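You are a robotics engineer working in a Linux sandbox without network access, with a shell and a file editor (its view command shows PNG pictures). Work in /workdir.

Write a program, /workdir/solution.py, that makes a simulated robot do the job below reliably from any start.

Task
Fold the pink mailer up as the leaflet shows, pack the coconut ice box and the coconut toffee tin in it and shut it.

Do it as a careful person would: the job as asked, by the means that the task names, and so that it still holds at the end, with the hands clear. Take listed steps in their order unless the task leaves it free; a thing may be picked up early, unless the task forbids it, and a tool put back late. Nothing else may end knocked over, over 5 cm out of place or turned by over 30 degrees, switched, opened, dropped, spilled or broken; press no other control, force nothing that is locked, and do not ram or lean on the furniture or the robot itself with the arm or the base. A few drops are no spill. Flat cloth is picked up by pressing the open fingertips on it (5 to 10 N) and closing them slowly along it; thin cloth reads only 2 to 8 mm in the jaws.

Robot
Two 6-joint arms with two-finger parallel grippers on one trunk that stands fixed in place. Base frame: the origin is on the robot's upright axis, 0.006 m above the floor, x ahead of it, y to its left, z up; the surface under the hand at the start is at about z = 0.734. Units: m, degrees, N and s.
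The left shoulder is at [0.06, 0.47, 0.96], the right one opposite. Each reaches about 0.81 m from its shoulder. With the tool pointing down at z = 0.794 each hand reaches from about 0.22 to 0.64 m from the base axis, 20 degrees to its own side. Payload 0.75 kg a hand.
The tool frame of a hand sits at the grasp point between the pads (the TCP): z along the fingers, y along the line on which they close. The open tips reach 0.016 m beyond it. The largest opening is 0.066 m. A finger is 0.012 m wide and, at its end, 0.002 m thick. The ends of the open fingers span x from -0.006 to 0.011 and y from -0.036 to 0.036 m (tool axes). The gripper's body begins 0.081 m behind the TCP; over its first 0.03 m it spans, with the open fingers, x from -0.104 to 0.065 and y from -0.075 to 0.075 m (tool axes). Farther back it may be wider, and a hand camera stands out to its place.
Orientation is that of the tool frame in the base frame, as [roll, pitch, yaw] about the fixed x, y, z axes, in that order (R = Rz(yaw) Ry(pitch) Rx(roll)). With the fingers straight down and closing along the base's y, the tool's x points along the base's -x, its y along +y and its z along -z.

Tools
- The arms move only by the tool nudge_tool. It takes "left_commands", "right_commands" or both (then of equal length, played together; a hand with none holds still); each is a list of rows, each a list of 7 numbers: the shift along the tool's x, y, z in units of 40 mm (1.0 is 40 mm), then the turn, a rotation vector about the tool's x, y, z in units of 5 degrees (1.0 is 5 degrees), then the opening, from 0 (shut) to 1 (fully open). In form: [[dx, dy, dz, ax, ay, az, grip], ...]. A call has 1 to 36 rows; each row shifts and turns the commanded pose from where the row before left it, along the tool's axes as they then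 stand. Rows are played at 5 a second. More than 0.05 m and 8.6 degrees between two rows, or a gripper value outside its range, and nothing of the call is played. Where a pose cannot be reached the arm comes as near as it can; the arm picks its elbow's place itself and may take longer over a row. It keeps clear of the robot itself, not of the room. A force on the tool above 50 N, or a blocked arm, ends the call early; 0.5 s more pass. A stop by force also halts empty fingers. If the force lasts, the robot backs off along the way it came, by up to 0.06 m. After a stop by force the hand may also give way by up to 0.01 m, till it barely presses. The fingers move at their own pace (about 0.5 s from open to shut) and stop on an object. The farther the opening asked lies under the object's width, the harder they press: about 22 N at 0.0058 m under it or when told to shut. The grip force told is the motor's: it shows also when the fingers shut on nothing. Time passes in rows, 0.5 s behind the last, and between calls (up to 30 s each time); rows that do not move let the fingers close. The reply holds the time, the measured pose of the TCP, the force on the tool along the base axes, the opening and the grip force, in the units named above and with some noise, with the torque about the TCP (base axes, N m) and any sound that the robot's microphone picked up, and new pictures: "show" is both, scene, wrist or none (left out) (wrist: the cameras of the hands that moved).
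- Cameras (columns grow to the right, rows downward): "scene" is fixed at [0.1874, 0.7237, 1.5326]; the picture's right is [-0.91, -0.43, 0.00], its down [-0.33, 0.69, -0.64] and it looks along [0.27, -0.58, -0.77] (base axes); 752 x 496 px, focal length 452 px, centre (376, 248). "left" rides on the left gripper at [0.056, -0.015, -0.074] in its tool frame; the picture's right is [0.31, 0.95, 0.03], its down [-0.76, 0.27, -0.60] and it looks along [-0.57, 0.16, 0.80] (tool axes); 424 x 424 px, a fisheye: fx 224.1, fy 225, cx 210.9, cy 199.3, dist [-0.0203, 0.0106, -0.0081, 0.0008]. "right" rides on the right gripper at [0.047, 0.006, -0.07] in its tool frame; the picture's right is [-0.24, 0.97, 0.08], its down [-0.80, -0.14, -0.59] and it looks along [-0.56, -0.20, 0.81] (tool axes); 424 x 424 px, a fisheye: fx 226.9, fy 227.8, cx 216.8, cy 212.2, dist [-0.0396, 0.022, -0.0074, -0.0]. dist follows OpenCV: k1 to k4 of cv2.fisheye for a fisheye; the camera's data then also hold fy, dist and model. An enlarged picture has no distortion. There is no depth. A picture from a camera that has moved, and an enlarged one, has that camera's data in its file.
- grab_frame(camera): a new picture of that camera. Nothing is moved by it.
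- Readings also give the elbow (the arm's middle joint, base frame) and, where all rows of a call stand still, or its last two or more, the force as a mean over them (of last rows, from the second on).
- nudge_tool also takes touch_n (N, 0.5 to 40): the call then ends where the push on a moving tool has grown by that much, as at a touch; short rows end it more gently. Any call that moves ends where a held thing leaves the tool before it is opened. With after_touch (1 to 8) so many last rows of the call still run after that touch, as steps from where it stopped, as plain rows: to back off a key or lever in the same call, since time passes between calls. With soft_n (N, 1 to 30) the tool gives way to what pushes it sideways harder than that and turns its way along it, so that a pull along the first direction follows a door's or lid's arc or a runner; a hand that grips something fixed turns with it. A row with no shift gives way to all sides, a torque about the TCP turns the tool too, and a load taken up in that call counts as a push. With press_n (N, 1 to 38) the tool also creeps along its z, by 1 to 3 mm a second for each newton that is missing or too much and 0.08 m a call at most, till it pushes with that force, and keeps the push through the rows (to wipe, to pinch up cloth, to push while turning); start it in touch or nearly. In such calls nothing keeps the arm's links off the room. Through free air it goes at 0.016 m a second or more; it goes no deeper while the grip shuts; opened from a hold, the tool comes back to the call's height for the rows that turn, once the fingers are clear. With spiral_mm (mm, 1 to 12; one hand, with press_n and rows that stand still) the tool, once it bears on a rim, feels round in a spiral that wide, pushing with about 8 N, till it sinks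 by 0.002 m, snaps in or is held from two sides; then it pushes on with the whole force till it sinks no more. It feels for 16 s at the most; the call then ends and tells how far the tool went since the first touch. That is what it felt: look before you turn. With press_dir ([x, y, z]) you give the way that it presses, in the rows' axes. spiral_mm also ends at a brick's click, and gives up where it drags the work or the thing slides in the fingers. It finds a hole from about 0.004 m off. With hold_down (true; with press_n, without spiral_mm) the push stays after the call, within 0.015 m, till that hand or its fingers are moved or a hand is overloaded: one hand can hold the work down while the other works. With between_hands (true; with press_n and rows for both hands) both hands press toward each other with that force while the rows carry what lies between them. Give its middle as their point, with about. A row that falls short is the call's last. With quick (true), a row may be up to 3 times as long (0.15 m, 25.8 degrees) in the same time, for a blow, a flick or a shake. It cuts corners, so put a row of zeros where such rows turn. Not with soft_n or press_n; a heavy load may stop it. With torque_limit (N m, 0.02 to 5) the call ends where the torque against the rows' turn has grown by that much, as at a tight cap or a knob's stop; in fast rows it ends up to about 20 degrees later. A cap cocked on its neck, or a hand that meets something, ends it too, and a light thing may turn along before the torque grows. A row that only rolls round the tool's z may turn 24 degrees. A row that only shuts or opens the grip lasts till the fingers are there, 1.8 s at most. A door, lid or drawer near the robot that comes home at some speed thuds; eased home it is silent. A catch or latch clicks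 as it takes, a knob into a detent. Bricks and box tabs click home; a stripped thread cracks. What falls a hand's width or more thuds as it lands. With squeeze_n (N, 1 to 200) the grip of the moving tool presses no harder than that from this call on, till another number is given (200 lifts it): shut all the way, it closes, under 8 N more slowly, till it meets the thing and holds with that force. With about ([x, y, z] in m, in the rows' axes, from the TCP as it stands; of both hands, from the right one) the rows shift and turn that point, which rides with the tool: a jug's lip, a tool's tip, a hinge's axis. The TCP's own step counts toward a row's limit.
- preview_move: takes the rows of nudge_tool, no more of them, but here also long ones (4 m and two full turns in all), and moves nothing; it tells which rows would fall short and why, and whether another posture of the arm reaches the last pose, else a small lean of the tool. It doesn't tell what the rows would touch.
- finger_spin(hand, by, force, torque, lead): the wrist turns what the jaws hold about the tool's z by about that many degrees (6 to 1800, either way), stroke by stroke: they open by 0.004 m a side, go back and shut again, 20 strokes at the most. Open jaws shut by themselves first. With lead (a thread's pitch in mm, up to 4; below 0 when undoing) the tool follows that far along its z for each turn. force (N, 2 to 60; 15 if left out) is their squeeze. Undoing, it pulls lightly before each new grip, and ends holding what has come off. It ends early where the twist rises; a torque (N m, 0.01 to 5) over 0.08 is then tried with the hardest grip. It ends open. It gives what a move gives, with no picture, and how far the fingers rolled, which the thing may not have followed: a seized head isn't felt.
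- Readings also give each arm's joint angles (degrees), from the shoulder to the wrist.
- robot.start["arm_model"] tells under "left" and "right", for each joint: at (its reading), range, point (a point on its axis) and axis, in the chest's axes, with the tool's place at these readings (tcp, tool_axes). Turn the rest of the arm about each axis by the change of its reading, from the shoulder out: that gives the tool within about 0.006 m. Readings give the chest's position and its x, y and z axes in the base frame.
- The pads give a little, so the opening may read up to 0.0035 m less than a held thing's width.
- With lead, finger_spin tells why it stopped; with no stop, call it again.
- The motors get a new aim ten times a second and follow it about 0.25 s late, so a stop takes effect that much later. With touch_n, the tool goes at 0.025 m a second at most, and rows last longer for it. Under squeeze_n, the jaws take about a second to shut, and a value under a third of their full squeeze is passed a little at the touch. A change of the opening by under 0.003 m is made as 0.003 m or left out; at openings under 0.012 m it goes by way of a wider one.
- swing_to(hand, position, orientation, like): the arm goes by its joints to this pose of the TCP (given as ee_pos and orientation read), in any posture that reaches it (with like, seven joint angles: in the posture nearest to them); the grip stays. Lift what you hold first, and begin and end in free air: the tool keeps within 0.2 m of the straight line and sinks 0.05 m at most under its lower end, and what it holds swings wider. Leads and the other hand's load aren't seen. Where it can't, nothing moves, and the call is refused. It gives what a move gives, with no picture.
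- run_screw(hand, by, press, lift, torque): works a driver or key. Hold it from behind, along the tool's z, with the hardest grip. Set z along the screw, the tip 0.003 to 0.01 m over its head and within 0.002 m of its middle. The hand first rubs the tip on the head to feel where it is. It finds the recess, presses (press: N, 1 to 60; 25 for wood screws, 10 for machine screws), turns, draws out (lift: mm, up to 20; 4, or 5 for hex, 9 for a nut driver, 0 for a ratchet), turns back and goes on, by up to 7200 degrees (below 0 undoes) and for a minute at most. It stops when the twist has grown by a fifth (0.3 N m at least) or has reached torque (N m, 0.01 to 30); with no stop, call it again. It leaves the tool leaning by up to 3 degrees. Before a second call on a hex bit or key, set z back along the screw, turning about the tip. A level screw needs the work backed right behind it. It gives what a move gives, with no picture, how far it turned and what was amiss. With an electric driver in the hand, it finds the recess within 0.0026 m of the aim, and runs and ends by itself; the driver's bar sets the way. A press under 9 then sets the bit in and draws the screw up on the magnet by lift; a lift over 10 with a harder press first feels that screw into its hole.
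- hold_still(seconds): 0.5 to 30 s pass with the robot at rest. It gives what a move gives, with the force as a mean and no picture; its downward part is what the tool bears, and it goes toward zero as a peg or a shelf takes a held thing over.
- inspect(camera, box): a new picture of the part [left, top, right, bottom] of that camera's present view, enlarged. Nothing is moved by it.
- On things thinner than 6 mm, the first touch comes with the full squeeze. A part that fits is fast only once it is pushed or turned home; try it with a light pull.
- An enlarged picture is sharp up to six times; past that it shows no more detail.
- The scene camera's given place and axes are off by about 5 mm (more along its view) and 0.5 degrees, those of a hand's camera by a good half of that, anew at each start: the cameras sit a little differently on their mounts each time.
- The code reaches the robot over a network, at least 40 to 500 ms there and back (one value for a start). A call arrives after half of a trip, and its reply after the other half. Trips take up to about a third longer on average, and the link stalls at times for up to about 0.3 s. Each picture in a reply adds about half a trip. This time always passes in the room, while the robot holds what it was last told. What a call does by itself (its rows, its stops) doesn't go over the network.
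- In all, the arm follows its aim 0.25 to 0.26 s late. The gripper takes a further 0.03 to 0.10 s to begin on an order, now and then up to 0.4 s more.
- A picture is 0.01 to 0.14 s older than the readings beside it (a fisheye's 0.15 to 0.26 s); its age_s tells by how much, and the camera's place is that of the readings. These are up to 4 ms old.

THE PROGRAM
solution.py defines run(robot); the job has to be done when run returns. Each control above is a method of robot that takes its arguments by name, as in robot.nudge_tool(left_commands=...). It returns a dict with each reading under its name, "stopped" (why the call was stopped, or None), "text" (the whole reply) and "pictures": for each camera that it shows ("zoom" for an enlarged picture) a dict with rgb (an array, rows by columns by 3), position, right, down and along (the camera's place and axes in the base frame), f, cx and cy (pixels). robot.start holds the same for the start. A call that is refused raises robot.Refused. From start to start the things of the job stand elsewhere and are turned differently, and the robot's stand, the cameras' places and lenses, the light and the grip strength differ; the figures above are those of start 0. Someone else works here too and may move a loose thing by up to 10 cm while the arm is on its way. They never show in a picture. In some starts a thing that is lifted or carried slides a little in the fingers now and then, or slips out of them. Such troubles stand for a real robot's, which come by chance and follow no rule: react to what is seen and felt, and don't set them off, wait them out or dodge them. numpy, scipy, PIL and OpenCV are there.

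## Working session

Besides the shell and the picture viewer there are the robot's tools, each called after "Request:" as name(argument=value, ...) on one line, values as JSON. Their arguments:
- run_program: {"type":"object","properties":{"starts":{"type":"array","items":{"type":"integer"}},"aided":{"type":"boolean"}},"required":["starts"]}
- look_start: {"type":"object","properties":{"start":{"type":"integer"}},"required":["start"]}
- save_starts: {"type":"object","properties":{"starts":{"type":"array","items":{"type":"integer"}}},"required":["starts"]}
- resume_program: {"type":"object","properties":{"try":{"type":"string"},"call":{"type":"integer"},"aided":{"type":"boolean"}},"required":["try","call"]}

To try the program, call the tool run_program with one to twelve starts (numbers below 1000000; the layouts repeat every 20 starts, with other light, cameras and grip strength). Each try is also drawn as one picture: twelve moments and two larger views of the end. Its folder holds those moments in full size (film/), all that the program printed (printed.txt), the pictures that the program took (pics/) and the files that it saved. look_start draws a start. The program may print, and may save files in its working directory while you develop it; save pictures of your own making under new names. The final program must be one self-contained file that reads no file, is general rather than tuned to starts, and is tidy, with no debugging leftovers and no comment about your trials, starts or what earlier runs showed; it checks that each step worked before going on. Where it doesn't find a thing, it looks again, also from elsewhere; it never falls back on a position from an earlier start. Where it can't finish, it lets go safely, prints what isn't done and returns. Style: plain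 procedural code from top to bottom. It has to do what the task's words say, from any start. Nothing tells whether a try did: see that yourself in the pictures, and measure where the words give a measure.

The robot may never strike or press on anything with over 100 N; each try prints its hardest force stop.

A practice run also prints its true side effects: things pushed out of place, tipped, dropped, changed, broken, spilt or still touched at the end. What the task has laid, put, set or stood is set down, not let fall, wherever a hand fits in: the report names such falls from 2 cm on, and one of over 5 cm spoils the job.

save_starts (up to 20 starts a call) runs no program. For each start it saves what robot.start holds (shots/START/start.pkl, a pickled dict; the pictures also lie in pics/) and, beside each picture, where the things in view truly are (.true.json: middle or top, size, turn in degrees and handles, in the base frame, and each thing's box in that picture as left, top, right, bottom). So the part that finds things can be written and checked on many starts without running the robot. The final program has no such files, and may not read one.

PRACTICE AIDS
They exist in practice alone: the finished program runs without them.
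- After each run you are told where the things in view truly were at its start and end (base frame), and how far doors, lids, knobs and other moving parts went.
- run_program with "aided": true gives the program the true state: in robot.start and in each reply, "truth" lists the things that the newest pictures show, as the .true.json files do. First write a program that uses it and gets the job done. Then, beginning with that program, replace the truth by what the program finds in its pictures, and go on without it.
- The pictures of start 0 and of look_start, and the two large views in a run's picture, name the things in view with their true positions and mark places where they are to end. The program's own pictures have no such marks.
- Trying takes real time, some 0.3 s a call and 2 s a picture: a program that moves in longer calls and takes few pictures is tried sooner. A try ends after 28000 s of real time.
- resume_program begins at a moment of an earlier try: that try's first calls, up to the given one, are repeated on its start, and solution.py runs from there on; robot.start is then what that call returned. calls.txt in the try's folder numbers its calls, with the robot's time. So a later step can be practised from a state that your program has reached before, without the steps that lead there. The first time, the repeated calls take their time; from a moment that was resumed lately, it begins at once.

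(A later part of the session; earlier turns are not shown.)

```bash
cd /workdir; cat S; cat src/dev.py
```

```text
#!/usr/bin/env python3
# S run: troubles, repeats and the end state of each start of a run
import sys,glob,re,collections
NORM=dict(shift_blank=2,lift_ear=2,raise_wall=2,fold_ear=4,raise_side=2,regain_side=0,fold_wing=2,crease_tuck=1,shut_lid=1,grip_sweet=2,lower_sweet=2,square_back_wall=1,seat_side=2,make_room_in_front=1)
for d in sorted(glob.glob(f'/workdir/runs/{sys.argv[1]}*')):
    L=open(d+'/log.txt').read().split('\n');c=collections.Counter();last='';tr={};roll=0;looks=0;low=0;fin={}
    for l in L:
        m=re.match(r'\d+ \d+s (\w+)',l)
        if m:
            c[m.group(1)]+=m.group(1)!=last;last=m.group(1);roll+=last=='roll_side'
        if l.startswith('LOOK'): last='';looks+=1;low+=float(re.search(r' \d+ ([\d.]+) \w+=',l).group(1))<.75
        if l.startswith('      T'): tr.update(re.findall(r'(\w+)=(-?\d+)',l))
        m=re.match(r'FIND \d+ (\w+).*in mailer \[(.*?)\] turn (\S+)',l)
        if m: fin[m.group(1)]=' '.join(m.group(2).split())+' '+m.group(3)*(m.group(1)=='ice')
    print('==',d[-11:].strip('s/'),[l.split()[-1] for l in L if l.startswith('CAL')],{k:c[k] for k in NORM if c[k]!=NORM[k]},'roll',roll,'looks',looks,low,'ice',fin.get('ice'),'tin',fin.get('toffee'),' '.join(f'{k}={v}' for k,v in tr.items() if abs(int(v)-90)>4))
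    for l in L:
        if re.match(r'TROUBLE|ABORT| +!',l) and 'left the tool' not in l and "['heard: click, click']" not in l: print('  ',l[:190])
# ======== dev only
import pickle, time, copy, glob, types, traceback, os
np.set_printoptions(precision=1,suppress=True,linewidth=220)
DEV=dict(n=0,tag='',tr={},log=None)
def log(*a):
    if DEV['log'] is None: print(*a)
    else: print(*a,file=DEV['log'],flush=True)
NAMES={'front wall':'front','back wall':'back','tuck flap':'tuck','lid':'lid'}
for _s in SIDES: NAMES.update({_s+' outer wall':_s+' outer',_s+' inner wall':_s+' inner',_s+' wall top':_s+' top',_s+' lid wing':_s+' wing',_s+' front ear':_s+' front ear',_s+' back ear':_s+' back ear'})
def short(n): return n if ' ' not in n else ''.join(w[0] for w in n.split()).upper()
def fmt(f): return ' '.join(f'{short(k)}={f[k]:.0f}' for k in PANELS if k in f and abs(f[k])>.4)
def note_truth(r):
    if 'truth' not in r: return
    t={x['name'].replace('pink mailer ',''):x for x in r['truth']};DEV['fresh']=list(t);DEV.setdefault('things',{}).update(t)
    f={NAMES[k]:v['now'] for k,v in t.items() if k in NAMES};DEV['tr'].update(f);m=t.get('pink mailer')
    if m: DEV['M']=pose(1000*np.array(m['centre'])-[0,0,1.5],rot_z(m['yaw']+90))
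    s=f"{m and (m['centre'],m['yaw']+90,m['tilt'])} {fmt(f)}"
    if s!=DEV.get('last'): log('      T',DEV['n'],s)
    DEV['last']=s
def tipat(hand,finger=0,plan=False):
    a=arms[hand];X=forward(a,a['q'])[0] if plan else true_tool(hand)
    return apply(inv(world['mailer'])@X,(3,finger*a['width']/2,TIP))
def snap(step=False):
    if DEV.get('kept')==DEV['n']: return
    if step: DEV['kept']=DEV['n']
    if DEV['log']: pickle.dump((arms,{a:b for a,b in world.items() if a not in('robot','scene')},{a:b for a,b in world.get('scene',{}).items() if np.size(b)<20},DEV['tr'],DEV.get('M')),open(f"st/{DEV['n']}.pkl",'wb'))
def wrap(robot):
    DEV['log']=open('log.txt','w');os.makedirs('st',exist_ok=True)
    def mk(name):
        def f(**k):
            if name not in('nudge_tool','swing_to'): snap()
            r=getattr(robot,name)(**k);DEV['n']+=1
            if name in('grab_frame','inspect'):
                note_truth(r);snap()
                if 'heard' in r['text']: log('   !',DEV['n'],name,re.findall('heard.*',r['text']))
            elif name!='preview_move':
                extra=[l for l in r['text'].split('\n') if not l.startswith(('left_','right_','clock','chest','left joints','right joints','stops so far'))]
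                if extra and name=='nudge_tool' or r['stopped'] or 'heard' in r['text']: log('   !',DEV['n'],str(extra)[:230])
            return r
        return f
    return types.SimpleNamespace(start=robot.start,Refused=robot.Refused,**{n:mk(n) for n in('nudge_tool','swing_to','grab_frame','inspect','hold_still','preview_move')})
def resume(robot,run,n):
    r=wrap(robot);d=glob.glob(f'/workdir/runs/{run}*')[0]
    a,w,sc,DEV['tr'],DEV['M']=pickle.load(open(f'{d}/st/{n}.pkl','rb'));arms.update(a);world.update(w,robot=r,scene=sc);DEV['n']=n
    return r
_play=play
def play(paths,**o):
    snap()
    try: _play(paths,**o)
    finally:
      r=world['reply']
      for h in paths:
        if 'mailer' in world and not DEV.get('quiet'): log(DEV['n'],f"{r['clock']:.0f}s",[f.name for f in traceback.extract_stack() if f.name not in('play','move')][-1],h[0],tipat(h,plan=True),'err',tipat(h)-tipat(h,plan=True),'F',(world['mailer'][:3,:3].T@r[h+'_contact_force']).round().astype(int),f"w{arms[h]['width']:.1f}",arms[h]['read'].round().astype(int))
    who=[f.name for f in traceback.extract_stack() if f.name not in('play','move')][-1]
    if who in SHOTS: h=list(paths)[-1];shot(tipat(h),250)
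def shot(p=(0,0,30),size=260):
    c=world['scene'];p=p if world['mailer'][0,3] else (400,100,0);X=apply(inv(told_camera(c))@world['mailer'],p);u,v=np.clip(project(c,X),0,(752,496));s=size/X[2]*c['f']/2
    return world['robot'].inspect(camera='scene',box=[float(x) for x in(max(0,u-s*1.5),max(0,v-s),min(752,u+s*1.5),min(496,v+s))])['pictures']['zoom']
_run,_hp,_co,_tm,_ft,_gl,_wait=run,hand_picture,carry_out,track_mailer,find_thing,glance,wait
SHOTS={'catch_tabs','bend_side','regain_side','roll_side','shut_lid','hover_over','loosen'}
def main(robot):
    world['scene']=robot.start['pictures']['scene'];_run(wrap(robot))
def from_step(robot,r,n,first,last=99):
    resume(robot,r,n)
    for s in STEPS[first:last]:
        if not carry_out(*s): break
def run(robot):
    try: main(robot)
    except Exception as e: log('ABORT',repr(e),[(f.name,f.lineno) for f in traceback.extract_tb(e.__traceback__)][-5:]);shot()
def carry_out(title,step,*a):
    def f(*a):
        snap(True);log('STEP',[s[0] for s in STEPS].index(title),'at',DEV['n'],title)
        try: step(*a)
        except Exception as e: log('TROUBLE',DEV['n'],repr(e),[f.name for f in traceback.extract_tb(e.__traceback__)][1:5]);shot((0,0,60),400);raise
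        if step is calibrate:
            for x in arms.values(): log('  cal',len(x['views']),x['zero'],x['mount'])
            if 'M' in DEV: world['M0']=world['mailer']@inv(DEV['M'])
            log('CAL',twist(DEV.get('M',np.eye(4)),world['mailer']),round(solve_calibration(),2))
    return _co(title,f,*a)
def wait(s):
    _wait(s)
    if s>=5: shot((0,0,60),330)
def off(m): return twist(world['M0']@DEV['M'],m)[[0,1,5]] if 'M0' in world else ''
def track_mailer(p,m,f,loose):
    o=_tm(p,m,f,loose)
    if DEV['log']: log('LOOK',DEV['n'],np.r_[o[0][:2,3],heading(o[0])],'moved',twist(m,o[0])[[0,1,5]],'off',off(o[0]),o[2],round(o[3],2),' '.join(f'{short(k)}={o[1][k]:.0f}' for k in {'back',*loose}))
    return o
def glance(h):
    m=world['mailer'];shot();r=_gl(h);log('GLANCE',DEV['n'],r,'before',off(m),'after',off(world['mailer']),'moved',twist(m,world['mailer'])[[0,1,5]]);return r
def find_thing(p,n,*a):
    r=_ft(p,n,*a)
    if DEV['log']: log('FIND',DEV['n'],n,r and f"{r['top']} in mailer {apply(inv(world['mailer']),r['top'])[:2]} turn {(r['turn']-heading(world['mailer'])+90)%180-90:.0f} w {r['width']:.1f} q {r['shown']:.2f}")
    return r
def hand_picture(hand):
    p=_hp(hand);os.makedirs('hp',exist_ok=True);fresh=DEV.get('fresh',[]);who=[f.name for f in traceback.extract_stack()]
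    pickle.dump(dict(pic={k:v for k,v in p.items() if k not in('maps','votes','usable','light')},hand=hand,who=who[-7:],things=DEV.get('things'),fresh=fresh,tr=DEV['tr'],M=DEV.get('M'),tool={h:true_tool(h) for h in HANDS},width={h:arms[h]['width'] for h in HANDS},world={a:b for a,b in world.items() if a not in('robot','scene','reply')},panels=()),open(f"hp/{DEV['n']:03d}.pkl",'wb'))
    return p
```

```bash
cd /workdir && cat src/10_geometry.py src/20_arms.py src/30_mailer.py src/50_moves.py
```

```text
"""Fold the pink mailer, pack the coconut ice box and the coconut toffee tin in it, and shut it.

Both hand cameras first look at the flat mailer from many postures, which places it and corrects the arms'
readings. From then on a model of its panels is fitted to the pink outline before and after every step. One
hand holds the mailer while the other folds; each crease is folded so far over that it springs back square.
STEPS, at the end, lists the job in order.
"""
import re

import cv2
import numpy as np
from scipy.optimize import least_squares
from scipy.spatial.transform import Rotation

# ---------------------------------------------------------------- geometry (mm, degrees)

RAD = np.pi / 180
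inv = np.linalg.inv
norm = np.linalg.norm


def sin(a):
    return np.sin(a * RAD)


def cos(a):
    return np.cos(a * RAD)


def unit(v):
    v = np.asarray(v, float)
    return v / np.maximum(norm(v, axis=-1, keepdims=True), 1e-12)


def skew(a):
    return np.array([[0, -a[2], a[1]], [a[2], 0, -a[0]], [-a[1], a[0], 0]])


def rot(axis, angle):
    k = skew(axis)
    return np.eye(3) + sin(angle) * k + (1 - cos(angle)) * k @ k


def rot_z(angle):
    return rot((0, 0, 1), angle)


def pose(p, r=np.eye(3)):
    m = np.eye(4)
    m[:3, :3], m[:3, 3] = r, p
    return m


def offset(x):
    """The pose for a shift x[:3] and a rotation vector x[3:]."""
    return pose(x[:3], rot(unit(x[3:6]), norm(x[3:6])))


def twist(a, b):
    """Shift and rotation vector that lead from pose a to pose b."""
    return np.r_[b[:3, 3] - a[:3, 3], Rotation.from_matrix(b[:3, :3] @ a[:3, :3].T).as_rotvec() / RAD]


def blend(a, b, share):
    step = twist(a, b) * share
    return pose(a[:3, 3] + step[:3], offset(step)[:3, :3] @ a[:3, :3])


def apply(m, points):
    return np.asarray(points, float) @ m[:3, :3].T + m[:3, 3]


def level_pose(x):
    """The pose for x, y, z and a turn about the upright."""
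    return pose(x[:3], rot_z(x[3]))


def heading(m):
    return np.arctan2(m[1, 0], m[0, 0]) / RAD


def squared_up(columns):
    u, _, vt = np.linalg.svd(np.column_stack(columns))
    return u @ vt


def lean(toward, tilt, jaws):
    """Tool axes: the jaws close along azimuth `jaws`, then the wrist leans toward azimuth `toward`."""
    down = rot_z(jaws - 90) @ np.diag([-1.0, 1, -1])
    return rot((-sin(toward), cos(toward), 0), tilt) @ down


# ---------------------------------------------------------------- the arms

HANDS = ('left', 'right')
TIP = 16.0          # the fingertips lie this far beyond the TCP
JAW = 66.0          # widest opening
PARK = np.array([5.0, -18, 105, 0, 80, 5])
FRICTION = np.array([0.19, 0.54, 0.39, 0.18, 0.26, 0.21])     # lag of each joint behind its aim
FRICTION_PER_LOAD = np.array([0, 0.075, 0, 0, 0, 0])
SAG_PER_LOAD = np.array([0, -0.175, -0.10, -0.54, -0.2, 0])
GIVE = np.array([0.35, 0.21, 0.22, 0.3, 0.2, 2.7])           # degrees per N m
DECK = np.array([180, 833])                                  # front edge and top of the robot's own deck
HAND_BALLS = np.array([(-86, 0, -115, 35), (0, 52, -92, 31), (0, -52, -92, 31), (50, -4, -76, 24), (0, 50, -50, 22),
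                       (0, -50, -50, 22), (0, 0, -140, 40), (0, 0, -200, 45)])  # the hand's bulk: centres, radii
FINGER = ((0, 4, 3), (45, 20, 24), (66, 22, 42), (85, 22, 46))  # behind its tip: half its width, its thickness

arms = {}
world = {}


def check(condition, trouble):
    if not condition:
        raise RuntimeError(trouble)


def make_arm(start, hand):
    m, six = start['arm_model'][hand], [0, 1, 3, 4, 5, 6]
    chest = 1000 * np.array(start['chest position'])
    return dict(at=np.array(m['at'])[six], limits=np.array(m['range'])[six],
                point=1000 * np.array(m['point'])[six] + chest, axis=unit(np.array(m['axis'])[six]),
                tool=pose(1000 * np.array(m['tcp']) + chest, squared_up(m['tool_axes'])),
                zero=np.zeros(6), mount=np.zeros(6), way=np.zeros(6), gap=JAW, hold=None)


def forward(arm, q):
    """Tool pose, Jacobian and joint places for the joint angles q."""
    r, t = np.eye(3), np.zeros(3)
    points, axes = np.zeros((6, 3)), np.zeros((6, 3))
    for i in range(6):
        points[i], axes[i] = r @ arm['point'][i] + t, r @ arm['axis'][i]
        r = r @ rot(arm['axis'][i], q[i] - arm['at'][i])
        t = points[i] - r @ arm['point'][i]
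    tool = pose(t, r) @ arm['tool']
    return tool, np.vstack([np.cross(axes, tool[:3, 3] - points).T * RAD, axes.T]), points


def inverse(arm, goal, q):
    """Joint angles near q for the tool pose; the fingertips' place counts more than their lean."""
    low, high = arm['limits'][:, 0] + arm['zero'] + 4, arm['limits'][:, 1] + arm['zero'] - 4
    low[2] = 22
    q, weight = np.clip(q, low, high), np.array([1, 1, 1, 0.3, 0.3, 0.3])
    reach = pose((0, 0, TIP))
    for _ in range(25):
        tool, jac, _ = forward(arm, q)
        miss = twist(tool @ reach, goal @ reach)
        jac[:3] -= skew(tool[:3, 2] * TIP) @ jac[3:] * RAD
        jac *= weight[:, None]
        for _ in range(2):
            step = np.linalg.solve(jac.T @ jac + 0.002 * np.eye(6), jac.T @ (miss * weight))
            jac[:, ((q <= low) & (step < 0)) | ((q >= high) & (step > 0))] = 0
        if np.abs(step).max() < 0.01:
            break
        q = np.clip(q + step * min(1, 20 / np.abs(step).max()), low, high)
    return q, miss


def gravity_load(arm, q):
    tool, jac, p = forward(arm, q)
    masses = ((0.3 * p[1] + 0.7 * p[2], 7.7, 1), (0.4 * p[2] + 0.6 * p[4], 7.3, 2),
              (0.45 * tool[:3, 3] + 0.55 * p[4], 9.3, 4))
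    return sum(weight / 1000 * (np.cross(at - p, (0, 0, -1)) * jac[3:].T).sum(1) * (np.arange(6) <= last)
               for at, weight, last in masses)


def lag(arm, q, way):
    """How far the aim has to lead each joint to keep it moving that way."""
    load = gravity_load(arm, q)
    return way * (FRICTION + FRICTION_PER_LOAD * np.abs(load)) + SAG_PER_LOAD * load


def read_pose(reply, hand):
    return pose(1000 * np.array(reply[hand + '_ee_pos']),
                Rotation.from_euler('xyz', reply[hand + '_orientation'], degrees=True).as_matrix())


def take_readings(reply):
    world['reply'] = reply
    world['clicks'] += reply['text'].count('click')
    for hand, arm in arms.items():
        q = np.delete(reply[hand + '_joint angles'], 2)
        tool, jac, _ = forward(arm, q)
        arm['read_tool'] = read_pose(reply, hand)
        q += np.linalg.solve(jac.T @ jac + 4 * np.eye(6), jac.T @ twist(tool, arm['read_tool']))
        arm['read'] = q
        arm['width'] = 1000 * reply[hand + '_gripper_width']


def true_joints(arm):
    return arm['read'] + arm['zero']


def true_tool(hand):
    return forward(arms[hand], true_joints(arms[hand]))[0]


def swing_aim(hand, aim, like):
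    arm, angles = arms[hand], Rotation.from_matrix(aim[:3, :3]).as_euler('xyz', degrees=True)
    take_readings(world['robot'].swing_to(hand=hand, position=(aim[:3, 3] / 1000).tolist(),
                                          orientation=angles.tolist(), like=np.insert(like, 2, 0).tolist()))
    arm['aim'] = aim
    if world['reply']['stopped']:
        arm.update(aim=arm['read_tool'], q=true_joints(arm))
        check('left the tool' in world['reply']['text'], f'the {hand} arm was stopped in a swing')


def swing(hand, q, splits=2):
    """Swing to a posture, in parts if the arc is too wide; this also makes the robot's aim known."""
    arm = arms[hand]
    read = q - arm['zero']
    way = np.clip((read - arm['read']) / 0.5, -1, 1)
    try:
        swing_aim(hand, forward(arm, read + lag(arm, read, way))[0], read)
    except world['robot'].Refused as refusal:
        if not splits:
            raise RuntimeError(f'the {hand} arm cannot swing there: {refusal}')
        swing(hand, (true_joints(arm) + q) / 2, splits - 1)
        swing(hand, q, splits - 1)
    arm.update(q=q, way=way)


def wait(seconds):
    take_readings(world['robot'].hold_still(seconds=seconds))


def row_between(a, b, gap):
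    step = twist(np.eye(4), inv(a) @ b)
    return [*(step[:3] / 40).tolist(), *(step[3:] / 5).tolist(), float(np.clip(gap / JAW, 0, 1))]


def play(paths, **options):
    """Run the hands together through lists of (true joint angles, jaw gap), one entry a row."""
    plan = []
    state = {hand: {key: arms[hand][key] for key in ('q', 'way', 'aim', 'gap')} for hand in paths}
    for i in range(max(len(path) for path in paths.values())):
        before, state, parts = state, {}, 1
        for hand, path in paths.items():
            arm, old = arms[hand], before[hand]
            q, gap = path[min(i, len(path) - 1)]
            way = np.clip(old['way'] + (q - old['q']) / 0.04, -1, 1)
            read = q - arm['zero']
            aim = forward(arm, read + lag(arm, read, way))[0]
            state[hand] = dict(q=q, way=way, aim=aim, gap=gap)
            step = twist(old['aim'], aim)
            parts = max(parts, int(norm(step[:3]) / 49) + 1, int(norm(step[3:]) / 8.5) + 1)
        for k in range(1, parts):
            plan.append({hand: dict(state[hand], aim=blend(before[hand]['aim'], state[hand]['aim'], k / parts))
                         for hand in paths})
        plan.append(state)
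    while plan:
        chunk = plan[:36 if len(plan) > 72 or len(plan) <= 36 else len(plan) // 2]
        rows = {}
        for hand in paths:
            aims = [arms[hand]['aim']] + [state[hand]['aim'] for state in chunk]
            rows[hand + '_commands'] = [row_between(a, b, state[hand]['gap'])
                                        for a, b, state in zip(aims, aims[1:], chunk)]
        reply = world['robot'].nudge_tool(**rows, **options)
        take_readings(reply)
        let_go = re.search(r'stopped in row (\d+).*left the tool', reply['text'])
        shortfalls = [max(2000 * float(metres), float(degrees))
                      for metres, degrees in re.findall(r'short by ([\d.]+) m and ([\d.]+) degrees', reply['text'])]
        if let_go:
            chunk = chunk[:int(let_go.group(1))]
        for hand, arm in arms.items():
            if reply['stopped'] and hand not in paths:      # a stop also relaxes the arm that holds still
                arm['aim'] = arm['read_tool']
                if let_go and arm['hold']:
                    play({hand: [(arm['q'], arm['gap'])]})
        for hand in paths:
            arms[hand].update(chunk[-1][hand])
        if let_go or not reply['stopped'] and 0 < max(shortfalls, default=0) < 7:
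            for hand in paths:
                swing_aim(hand, arms[hand]['aim'], arms[hand]['read'])
        elif reply['stopped'] or 'hand out of reach' in reply['text']:
            for hand in paths:
                swing(hand, true_joints(arms[hand]))
            raise RuntimeError('an arm was stopped on its way')
        plan = plan[len(chunk):]


# ---------------------------------------------------------------- the mailer
# Its frame lies under the middle of its floor: u runs toward the lid, v to the left, z up.

BOARD = 3.0
ROUGH_TABLE = 738.0         # the table's height to within a centimetre or two; the cameras find it exactly
TRAY_RIM, TRAY_FLOOR, SWEET_HEIGHT = 12.0, 3.5, 19.0
SIDES = {'left': 1, 'right': -1}
OTHER = {'left': 'right', 'right': 'left'}
ENDS = {'back': 1, 'front': -1}
SWEETS = ('ice box', 'toffee tin')


def mirrored(half):
    return half + [(u, -v) for u, v in half[::-1]]


def make_panels():
    """name: (parent, point on the crease, axis of the fold, clockwise outline on the flat blank)"""
    panels = {
        'floor': (None, (0, 0), (1, 0), mirrored([(-56.5, 83.3), (56.5, 83.3)])),
        'front': ('floor', (-56.5, 0), (0, 1),
                  mirrored([(-109.5, 2), (-112.5, 7.5), (-120, 11), (-120, 80), (-56.5, 80)])),
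        'back': ('floor', (56.5, 0), (0, -1), mirrored([(56.5, 80), (119.7, 80)])),
        'lid': ('back', (119.7, 0), (0, -1), mirrored([(119.7, 72.5), (229.7, 72.5)])),
        'tuck': ('lid', (229.7, 0), (0, -1),
                 mirrored([(229.7, 67.5), (268, 67.5), (277, 64.5), (283.5, 58), (286.5, 49)]))}
    ear = [(59.5, 80), (59.5, 129), (64, 132.5), (102, 132.5), (116, 107), (118, 80)]
    inner = [(19, 214.3), (22, 217.7), (37.5, 217.7), (40.5, 214.3), (51.5, 214.3), (53.5, 153.3)]
    wing = [(121.5, 72.5), (127, 88), (137, 102), (151, 115), (168.5, 126.5), (203.5, 126.5), (222.5, 72.5)]
    for side, s in SIDES.items():
        for name, parent, crease, outline in (
                ('front ear', 'front', 80, [(-u, v) for u, v in ear[::-1]]),
                ('back ear', 'back', 80, ear),
                ('outer', 'floor', 83.3,
                 [(-56.5, 83.3), (-57.8, 90), (-57.8, 146.5), (57.8, 146.5), (57.8, 90), (56.5, 83.3)]),
                ('top', side + ' outer', 146.5, [(-54, 146.5), (-54, 153.3), (54, 153.3), (54, 146.5)]),
                ('inner', side + ' top', 153.3, [(-u, v) for u, v in inner[::-1]] + inner),
                ('wing', 'lid', 72.5, wing)):
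            panels[side + ' ' + name] = (parent, (0, s * crease), (s, 0), [(u, s * v) for u, v in outline][::s])
    return panels


PANELS = make_panels()


def panel_poses(folds):
    """For each panel, the pose that takes it from the flat blank to where these folds put it."""
    poses = {}
    for name, (parent, point, axis, _) in PANELS.items():
        r, pivot = rot((*axis, 0), folds.get(name, 0)), np.array([*point, BOARD / 2])
        poses[name] = poses.get(parent, np.eye(4)) @ pose(pivot - r @ pivot, r)
    return poses


def in_pieces(corners, step):
    """A closed outline as short pieces: (pieces, two ends, xyz)."""
    ends = np.vstack([np.linspace(a, b, int(norm(b - a) / step) + 1, endpoint=False)
                      for a, b in zip(np.array(corners), np.roll(corners, -1, 0))])
    ends = np.c_[ends, np.zeros(len(ends))]
    return np.stack([ends, np.roll(ends, -1, 0)], 1)


RIMS = [in_pieces(panel[3], 6) for panel in PANELS.values()]
RIM, RIM_PANEL = np.vstack(RIMS), np.repeat(np.arange(len(RIMS)), [len(rim) for rim in RIMS])


def folded(folds, pieces=RIM, panels=RIM_PANEL):
    """Where these folds put pieces of the flat blank."""
    poses = np.array(list(panel_poses(folds).values()))[panels]
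    return pieces @ poses[:, :3, :3].transpose(0, 2, 1) + poses[:, None, :3, 3]


# ---------------------------------------------------------------- moves in the mailer's frame

def at(point, axes, gap=0.0, finger=0):
    """A waypoint: the tips' middle, or the inner edge of one fingertip (+1, -1), at a point of the mailer."""
    return pose(np.asarray(point, float) - axes @ (3, finger * gap / 2, TIP), axes), gap


def shifted(waypoint, u=0.0, v=0.0, z=0.0):
    return pose((u, v, z)) @ waypoint[0], waypoint[1]


def opened(waypoint, gap):
    return waypoint[0], gap


def on(panel, point, folds):
    return apply(panel_poses(folds)[panel], point)


def carried(waypoint, panel, folds):
    """A waypoint on the flat blank, taken along by a panel."""
    return panel_poses(folds)[panel] @ waypoint[0], waypoint[1]


def sided(side, waypoint):
    """A waypoint on the mailer's left, mirrored if it is meant for the right."""
    flip = np.diag([1, SIDES[side], 1, 1])
    return flip @ waypoint[0] @ flip, waypoint[1]


def ended(end, waypoint):
    """A waypoint at the mailer's back, mirrored if it is meant for the front."""
    return np.diag([ENDS[end], 1, 1, 1]) @ waypoint[0] @ np.diag([1, ENDS[end], 1, 1]), waypoint[1]


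def here(hand):
    """The waypoint that the hand was last sent to."""
    return inv(world['mailer']) @ forward(arms[hand], arms[hand]['q'])[0], arms[hand]['gap']


def distance_to(goal):
    """How far the mailer is from a pose; a degree counts as 3 mm."""
    return norm(twist(world['mailer'], goal) * (1, 1, 1, 3, 3, 3))


def missed(hand, waypoint):
    """How far the fingertips are from a waypoint."""
    return apply(inv(world['mailer']) @ true_tool(hand), (3, 0, TIP)) - apply(waypoint[0], (3, 0, TIP))


def posture(hand, waypoint, flipped=False):
    """Joint angles for a waypoint, with the elbow up and the wrist bent the usual or the other way."""
    arm, goal = arms[hand], world['mailer'] @ waypoint[0]
    tool, _, p = forward(arm, np.zeros(6))
    wrist = apply(goal @ inv(tool), p[4]) - p[1]
    upper, fore = p[2] - p[1], norm(p[4] - p[2])
    span = min(norm(wrist), norm(upper) + fore - 1)
    bend = np.arccos(span / (norm(upper) + fore)) / RAD
    crank = np.arctan2(upper[0], upper[2]) / RAD
    way = np.sign(arm['axis'][0, 2])
    q = np.array([way * np.arctan2(wrist[1], wrist[0]) / RAD, np.arccos(unit(wrist)[2]) / RAD - bend - crank,
                  2 * bend + crank, 0, 0, 0])
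    turn = Rotation.from_matrix(forward(arm, q)[0][:3, :3].T @ goal[:3, :3])
    q[3:] = turn.as_euler('ZYZ', degrees=True) * (way, 1, way)
    if flipped:
        q[3:] = q[3] % 360 - 180, -q[4], q[5] % 360 - 180
    return inverse(arm, goal, q)


def line_path(hand, waypoints, step, turn=6.0, start=None):
    """Rows along straight lines of the fingertips through the waypoints."""
    arm, reach = arms[hand], pose((0, 0, TIP))
    q, gap = start or (arm['q'], arm['gap'])
    last, rows = forward(arm, q)[0] @ reach, []
    for tool, end_gap in waypoints:
        there = world['mailer'] @ tool @ reach
        way = twist(last, there)
        n = int(max(norm(way[:3]) / step, norm(way[3:]) / turn, abs(end_gap - gap) / 22) - 1e-3) + 1
        for k in range(1, n + 1):
            new = inverse(arm, blend(last, there, k / n) @ inv(reach), q)[0]
            parts = int(np.abs(new - q).max() / 11) + 1
            rows += [(q + (new - q) * j / parts, gap + (end_gap - gap) * k / n) for j in range(1, parts + 1)]
            q = new
        last, gap = there, end_gap
    return rows


def bulk(arm, q):
    """Centres of the balls that stand for the hand and the forearm."""
    tool, _, p = forward(arm, q)
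    return np.vstack([apply(tool, HAND_BALLS[:, :3]), p[4] + np.outer((0.2, 0.4), p[2] - p[4])])


def awkwardness(arm, q, obstacles):
    """How near a posture comes to a straight wrist, where the arm loses its way, to the deck or to obstacles."""
    centres = np.array([bulk(arm, q), bulk(arm, q - arm['zero'])])      # the robot shuns its deck by its readings
    space = norm(np.maximum(centres[..., ::2] - DECK, 0), axis=2).min(0)
    if len(obstacles):
        space = np.minimum(space, norm(centres[0, :, None] - obstacles, axis=2).min(1))
    return max(16 - abs(q[4]), 0) + max(12 - (space - [*HAND_BALLS[:, 3], 40, 40]).min(), 0)


def best_posture(hand, waypoints, obstacles=()):
    """The posture for the first waypoint from which the arm follows the others best, and how badly it does."""
    arm, options = arms[hand], []
    for flipped in (False, True):
        first, miss = posture(hand, waypoints[0], flipped)
        q, worst = first, norm(miss) + awkwardness(arm, first, obstacles)
        for waypoint in waypoints[1:]:
            rows = line_path(hand, [waypoint], 30, 15, (q, waypoint[1]))
            q = rows[-1][0]
            worst = max(worst, norm(twist(forward(arm, q)[0], world['mailer'] @ waypoint[0])),
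                        *[awkwardness(arm, row[0], obstacles) for row in rows])
        options.append((worst + 0.002 * np.abs(first - arm['q']).sum() + 0.3 * flipped, first, worst))
    return min(options, key=lambda option: option[0])[1:]


def approach(hand, *waypoints):
    """Swing to the first waypoint; the wrist is turned over well away from the work."""
    arm = arms[hand]
    q = best_posture(hand, waypoints)[0]
    if q[4] * arm['q'][4] < 0 or np.abs(q - arm['q'])[3:].max() > 110:
        swing(hand, np.r_[PARK[:3], arm['q'][3:]])
        swing(hand, np.r_[PARK[:3], q[3:]])
    swing(hand, q)


def move(hand, *waypoints, step=15.0, **options):
    play({hand: line_path(hand, waypoints, step)}, **options)


def go_and_open(hand, waypoint):
    approach(hand, waypoint)
    if arms[hand]['gap'] < JAW:
        play({hand: [(arms[hand]['q'], JAW)] * 2})


def park(hand):
    swing(hand, np.r_[PARK[:3], arms[hand]['q'][3:]])
    swing(hand, PARK)


def withdraw(hand):
    """Let go of whatever the hand touches and take it out of the way."""
    arm = arms[hand]
    arm['hold'] = None
    tool = inv(world['mailer']) @ true_tool(hand)
    if tool[2, 3] < 260:
        free = shifted((tool, min(arm['width'] + 10, JAW)), z=3)
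        back = shifted(free, *(-65 * tool[:3, 2]))
        for waypoint in (free, back, shifted(back, z=np.clip(230 - back[0][2, 3], 0, 130))):
            try:
                move(hand, waypoint, waypoint, step=10, squeeze_n=200)
            except RuntimeError:
                continue
    park(hand)


def pressing(hand, force, gap, rows=4):
    """Rows that build up a force (N, the mailer's axes) on what the fingers touch."""
    arm = arms[hand]
    q = true_joints(arm)
    torque = forward(arm, q)[1][:3].T @ world['mailer'][:3, :3] @ force / RAD / 1000
    return [(q + GIVE * torque * k / rows, gap) for k in range(1, rows + 1)]
```

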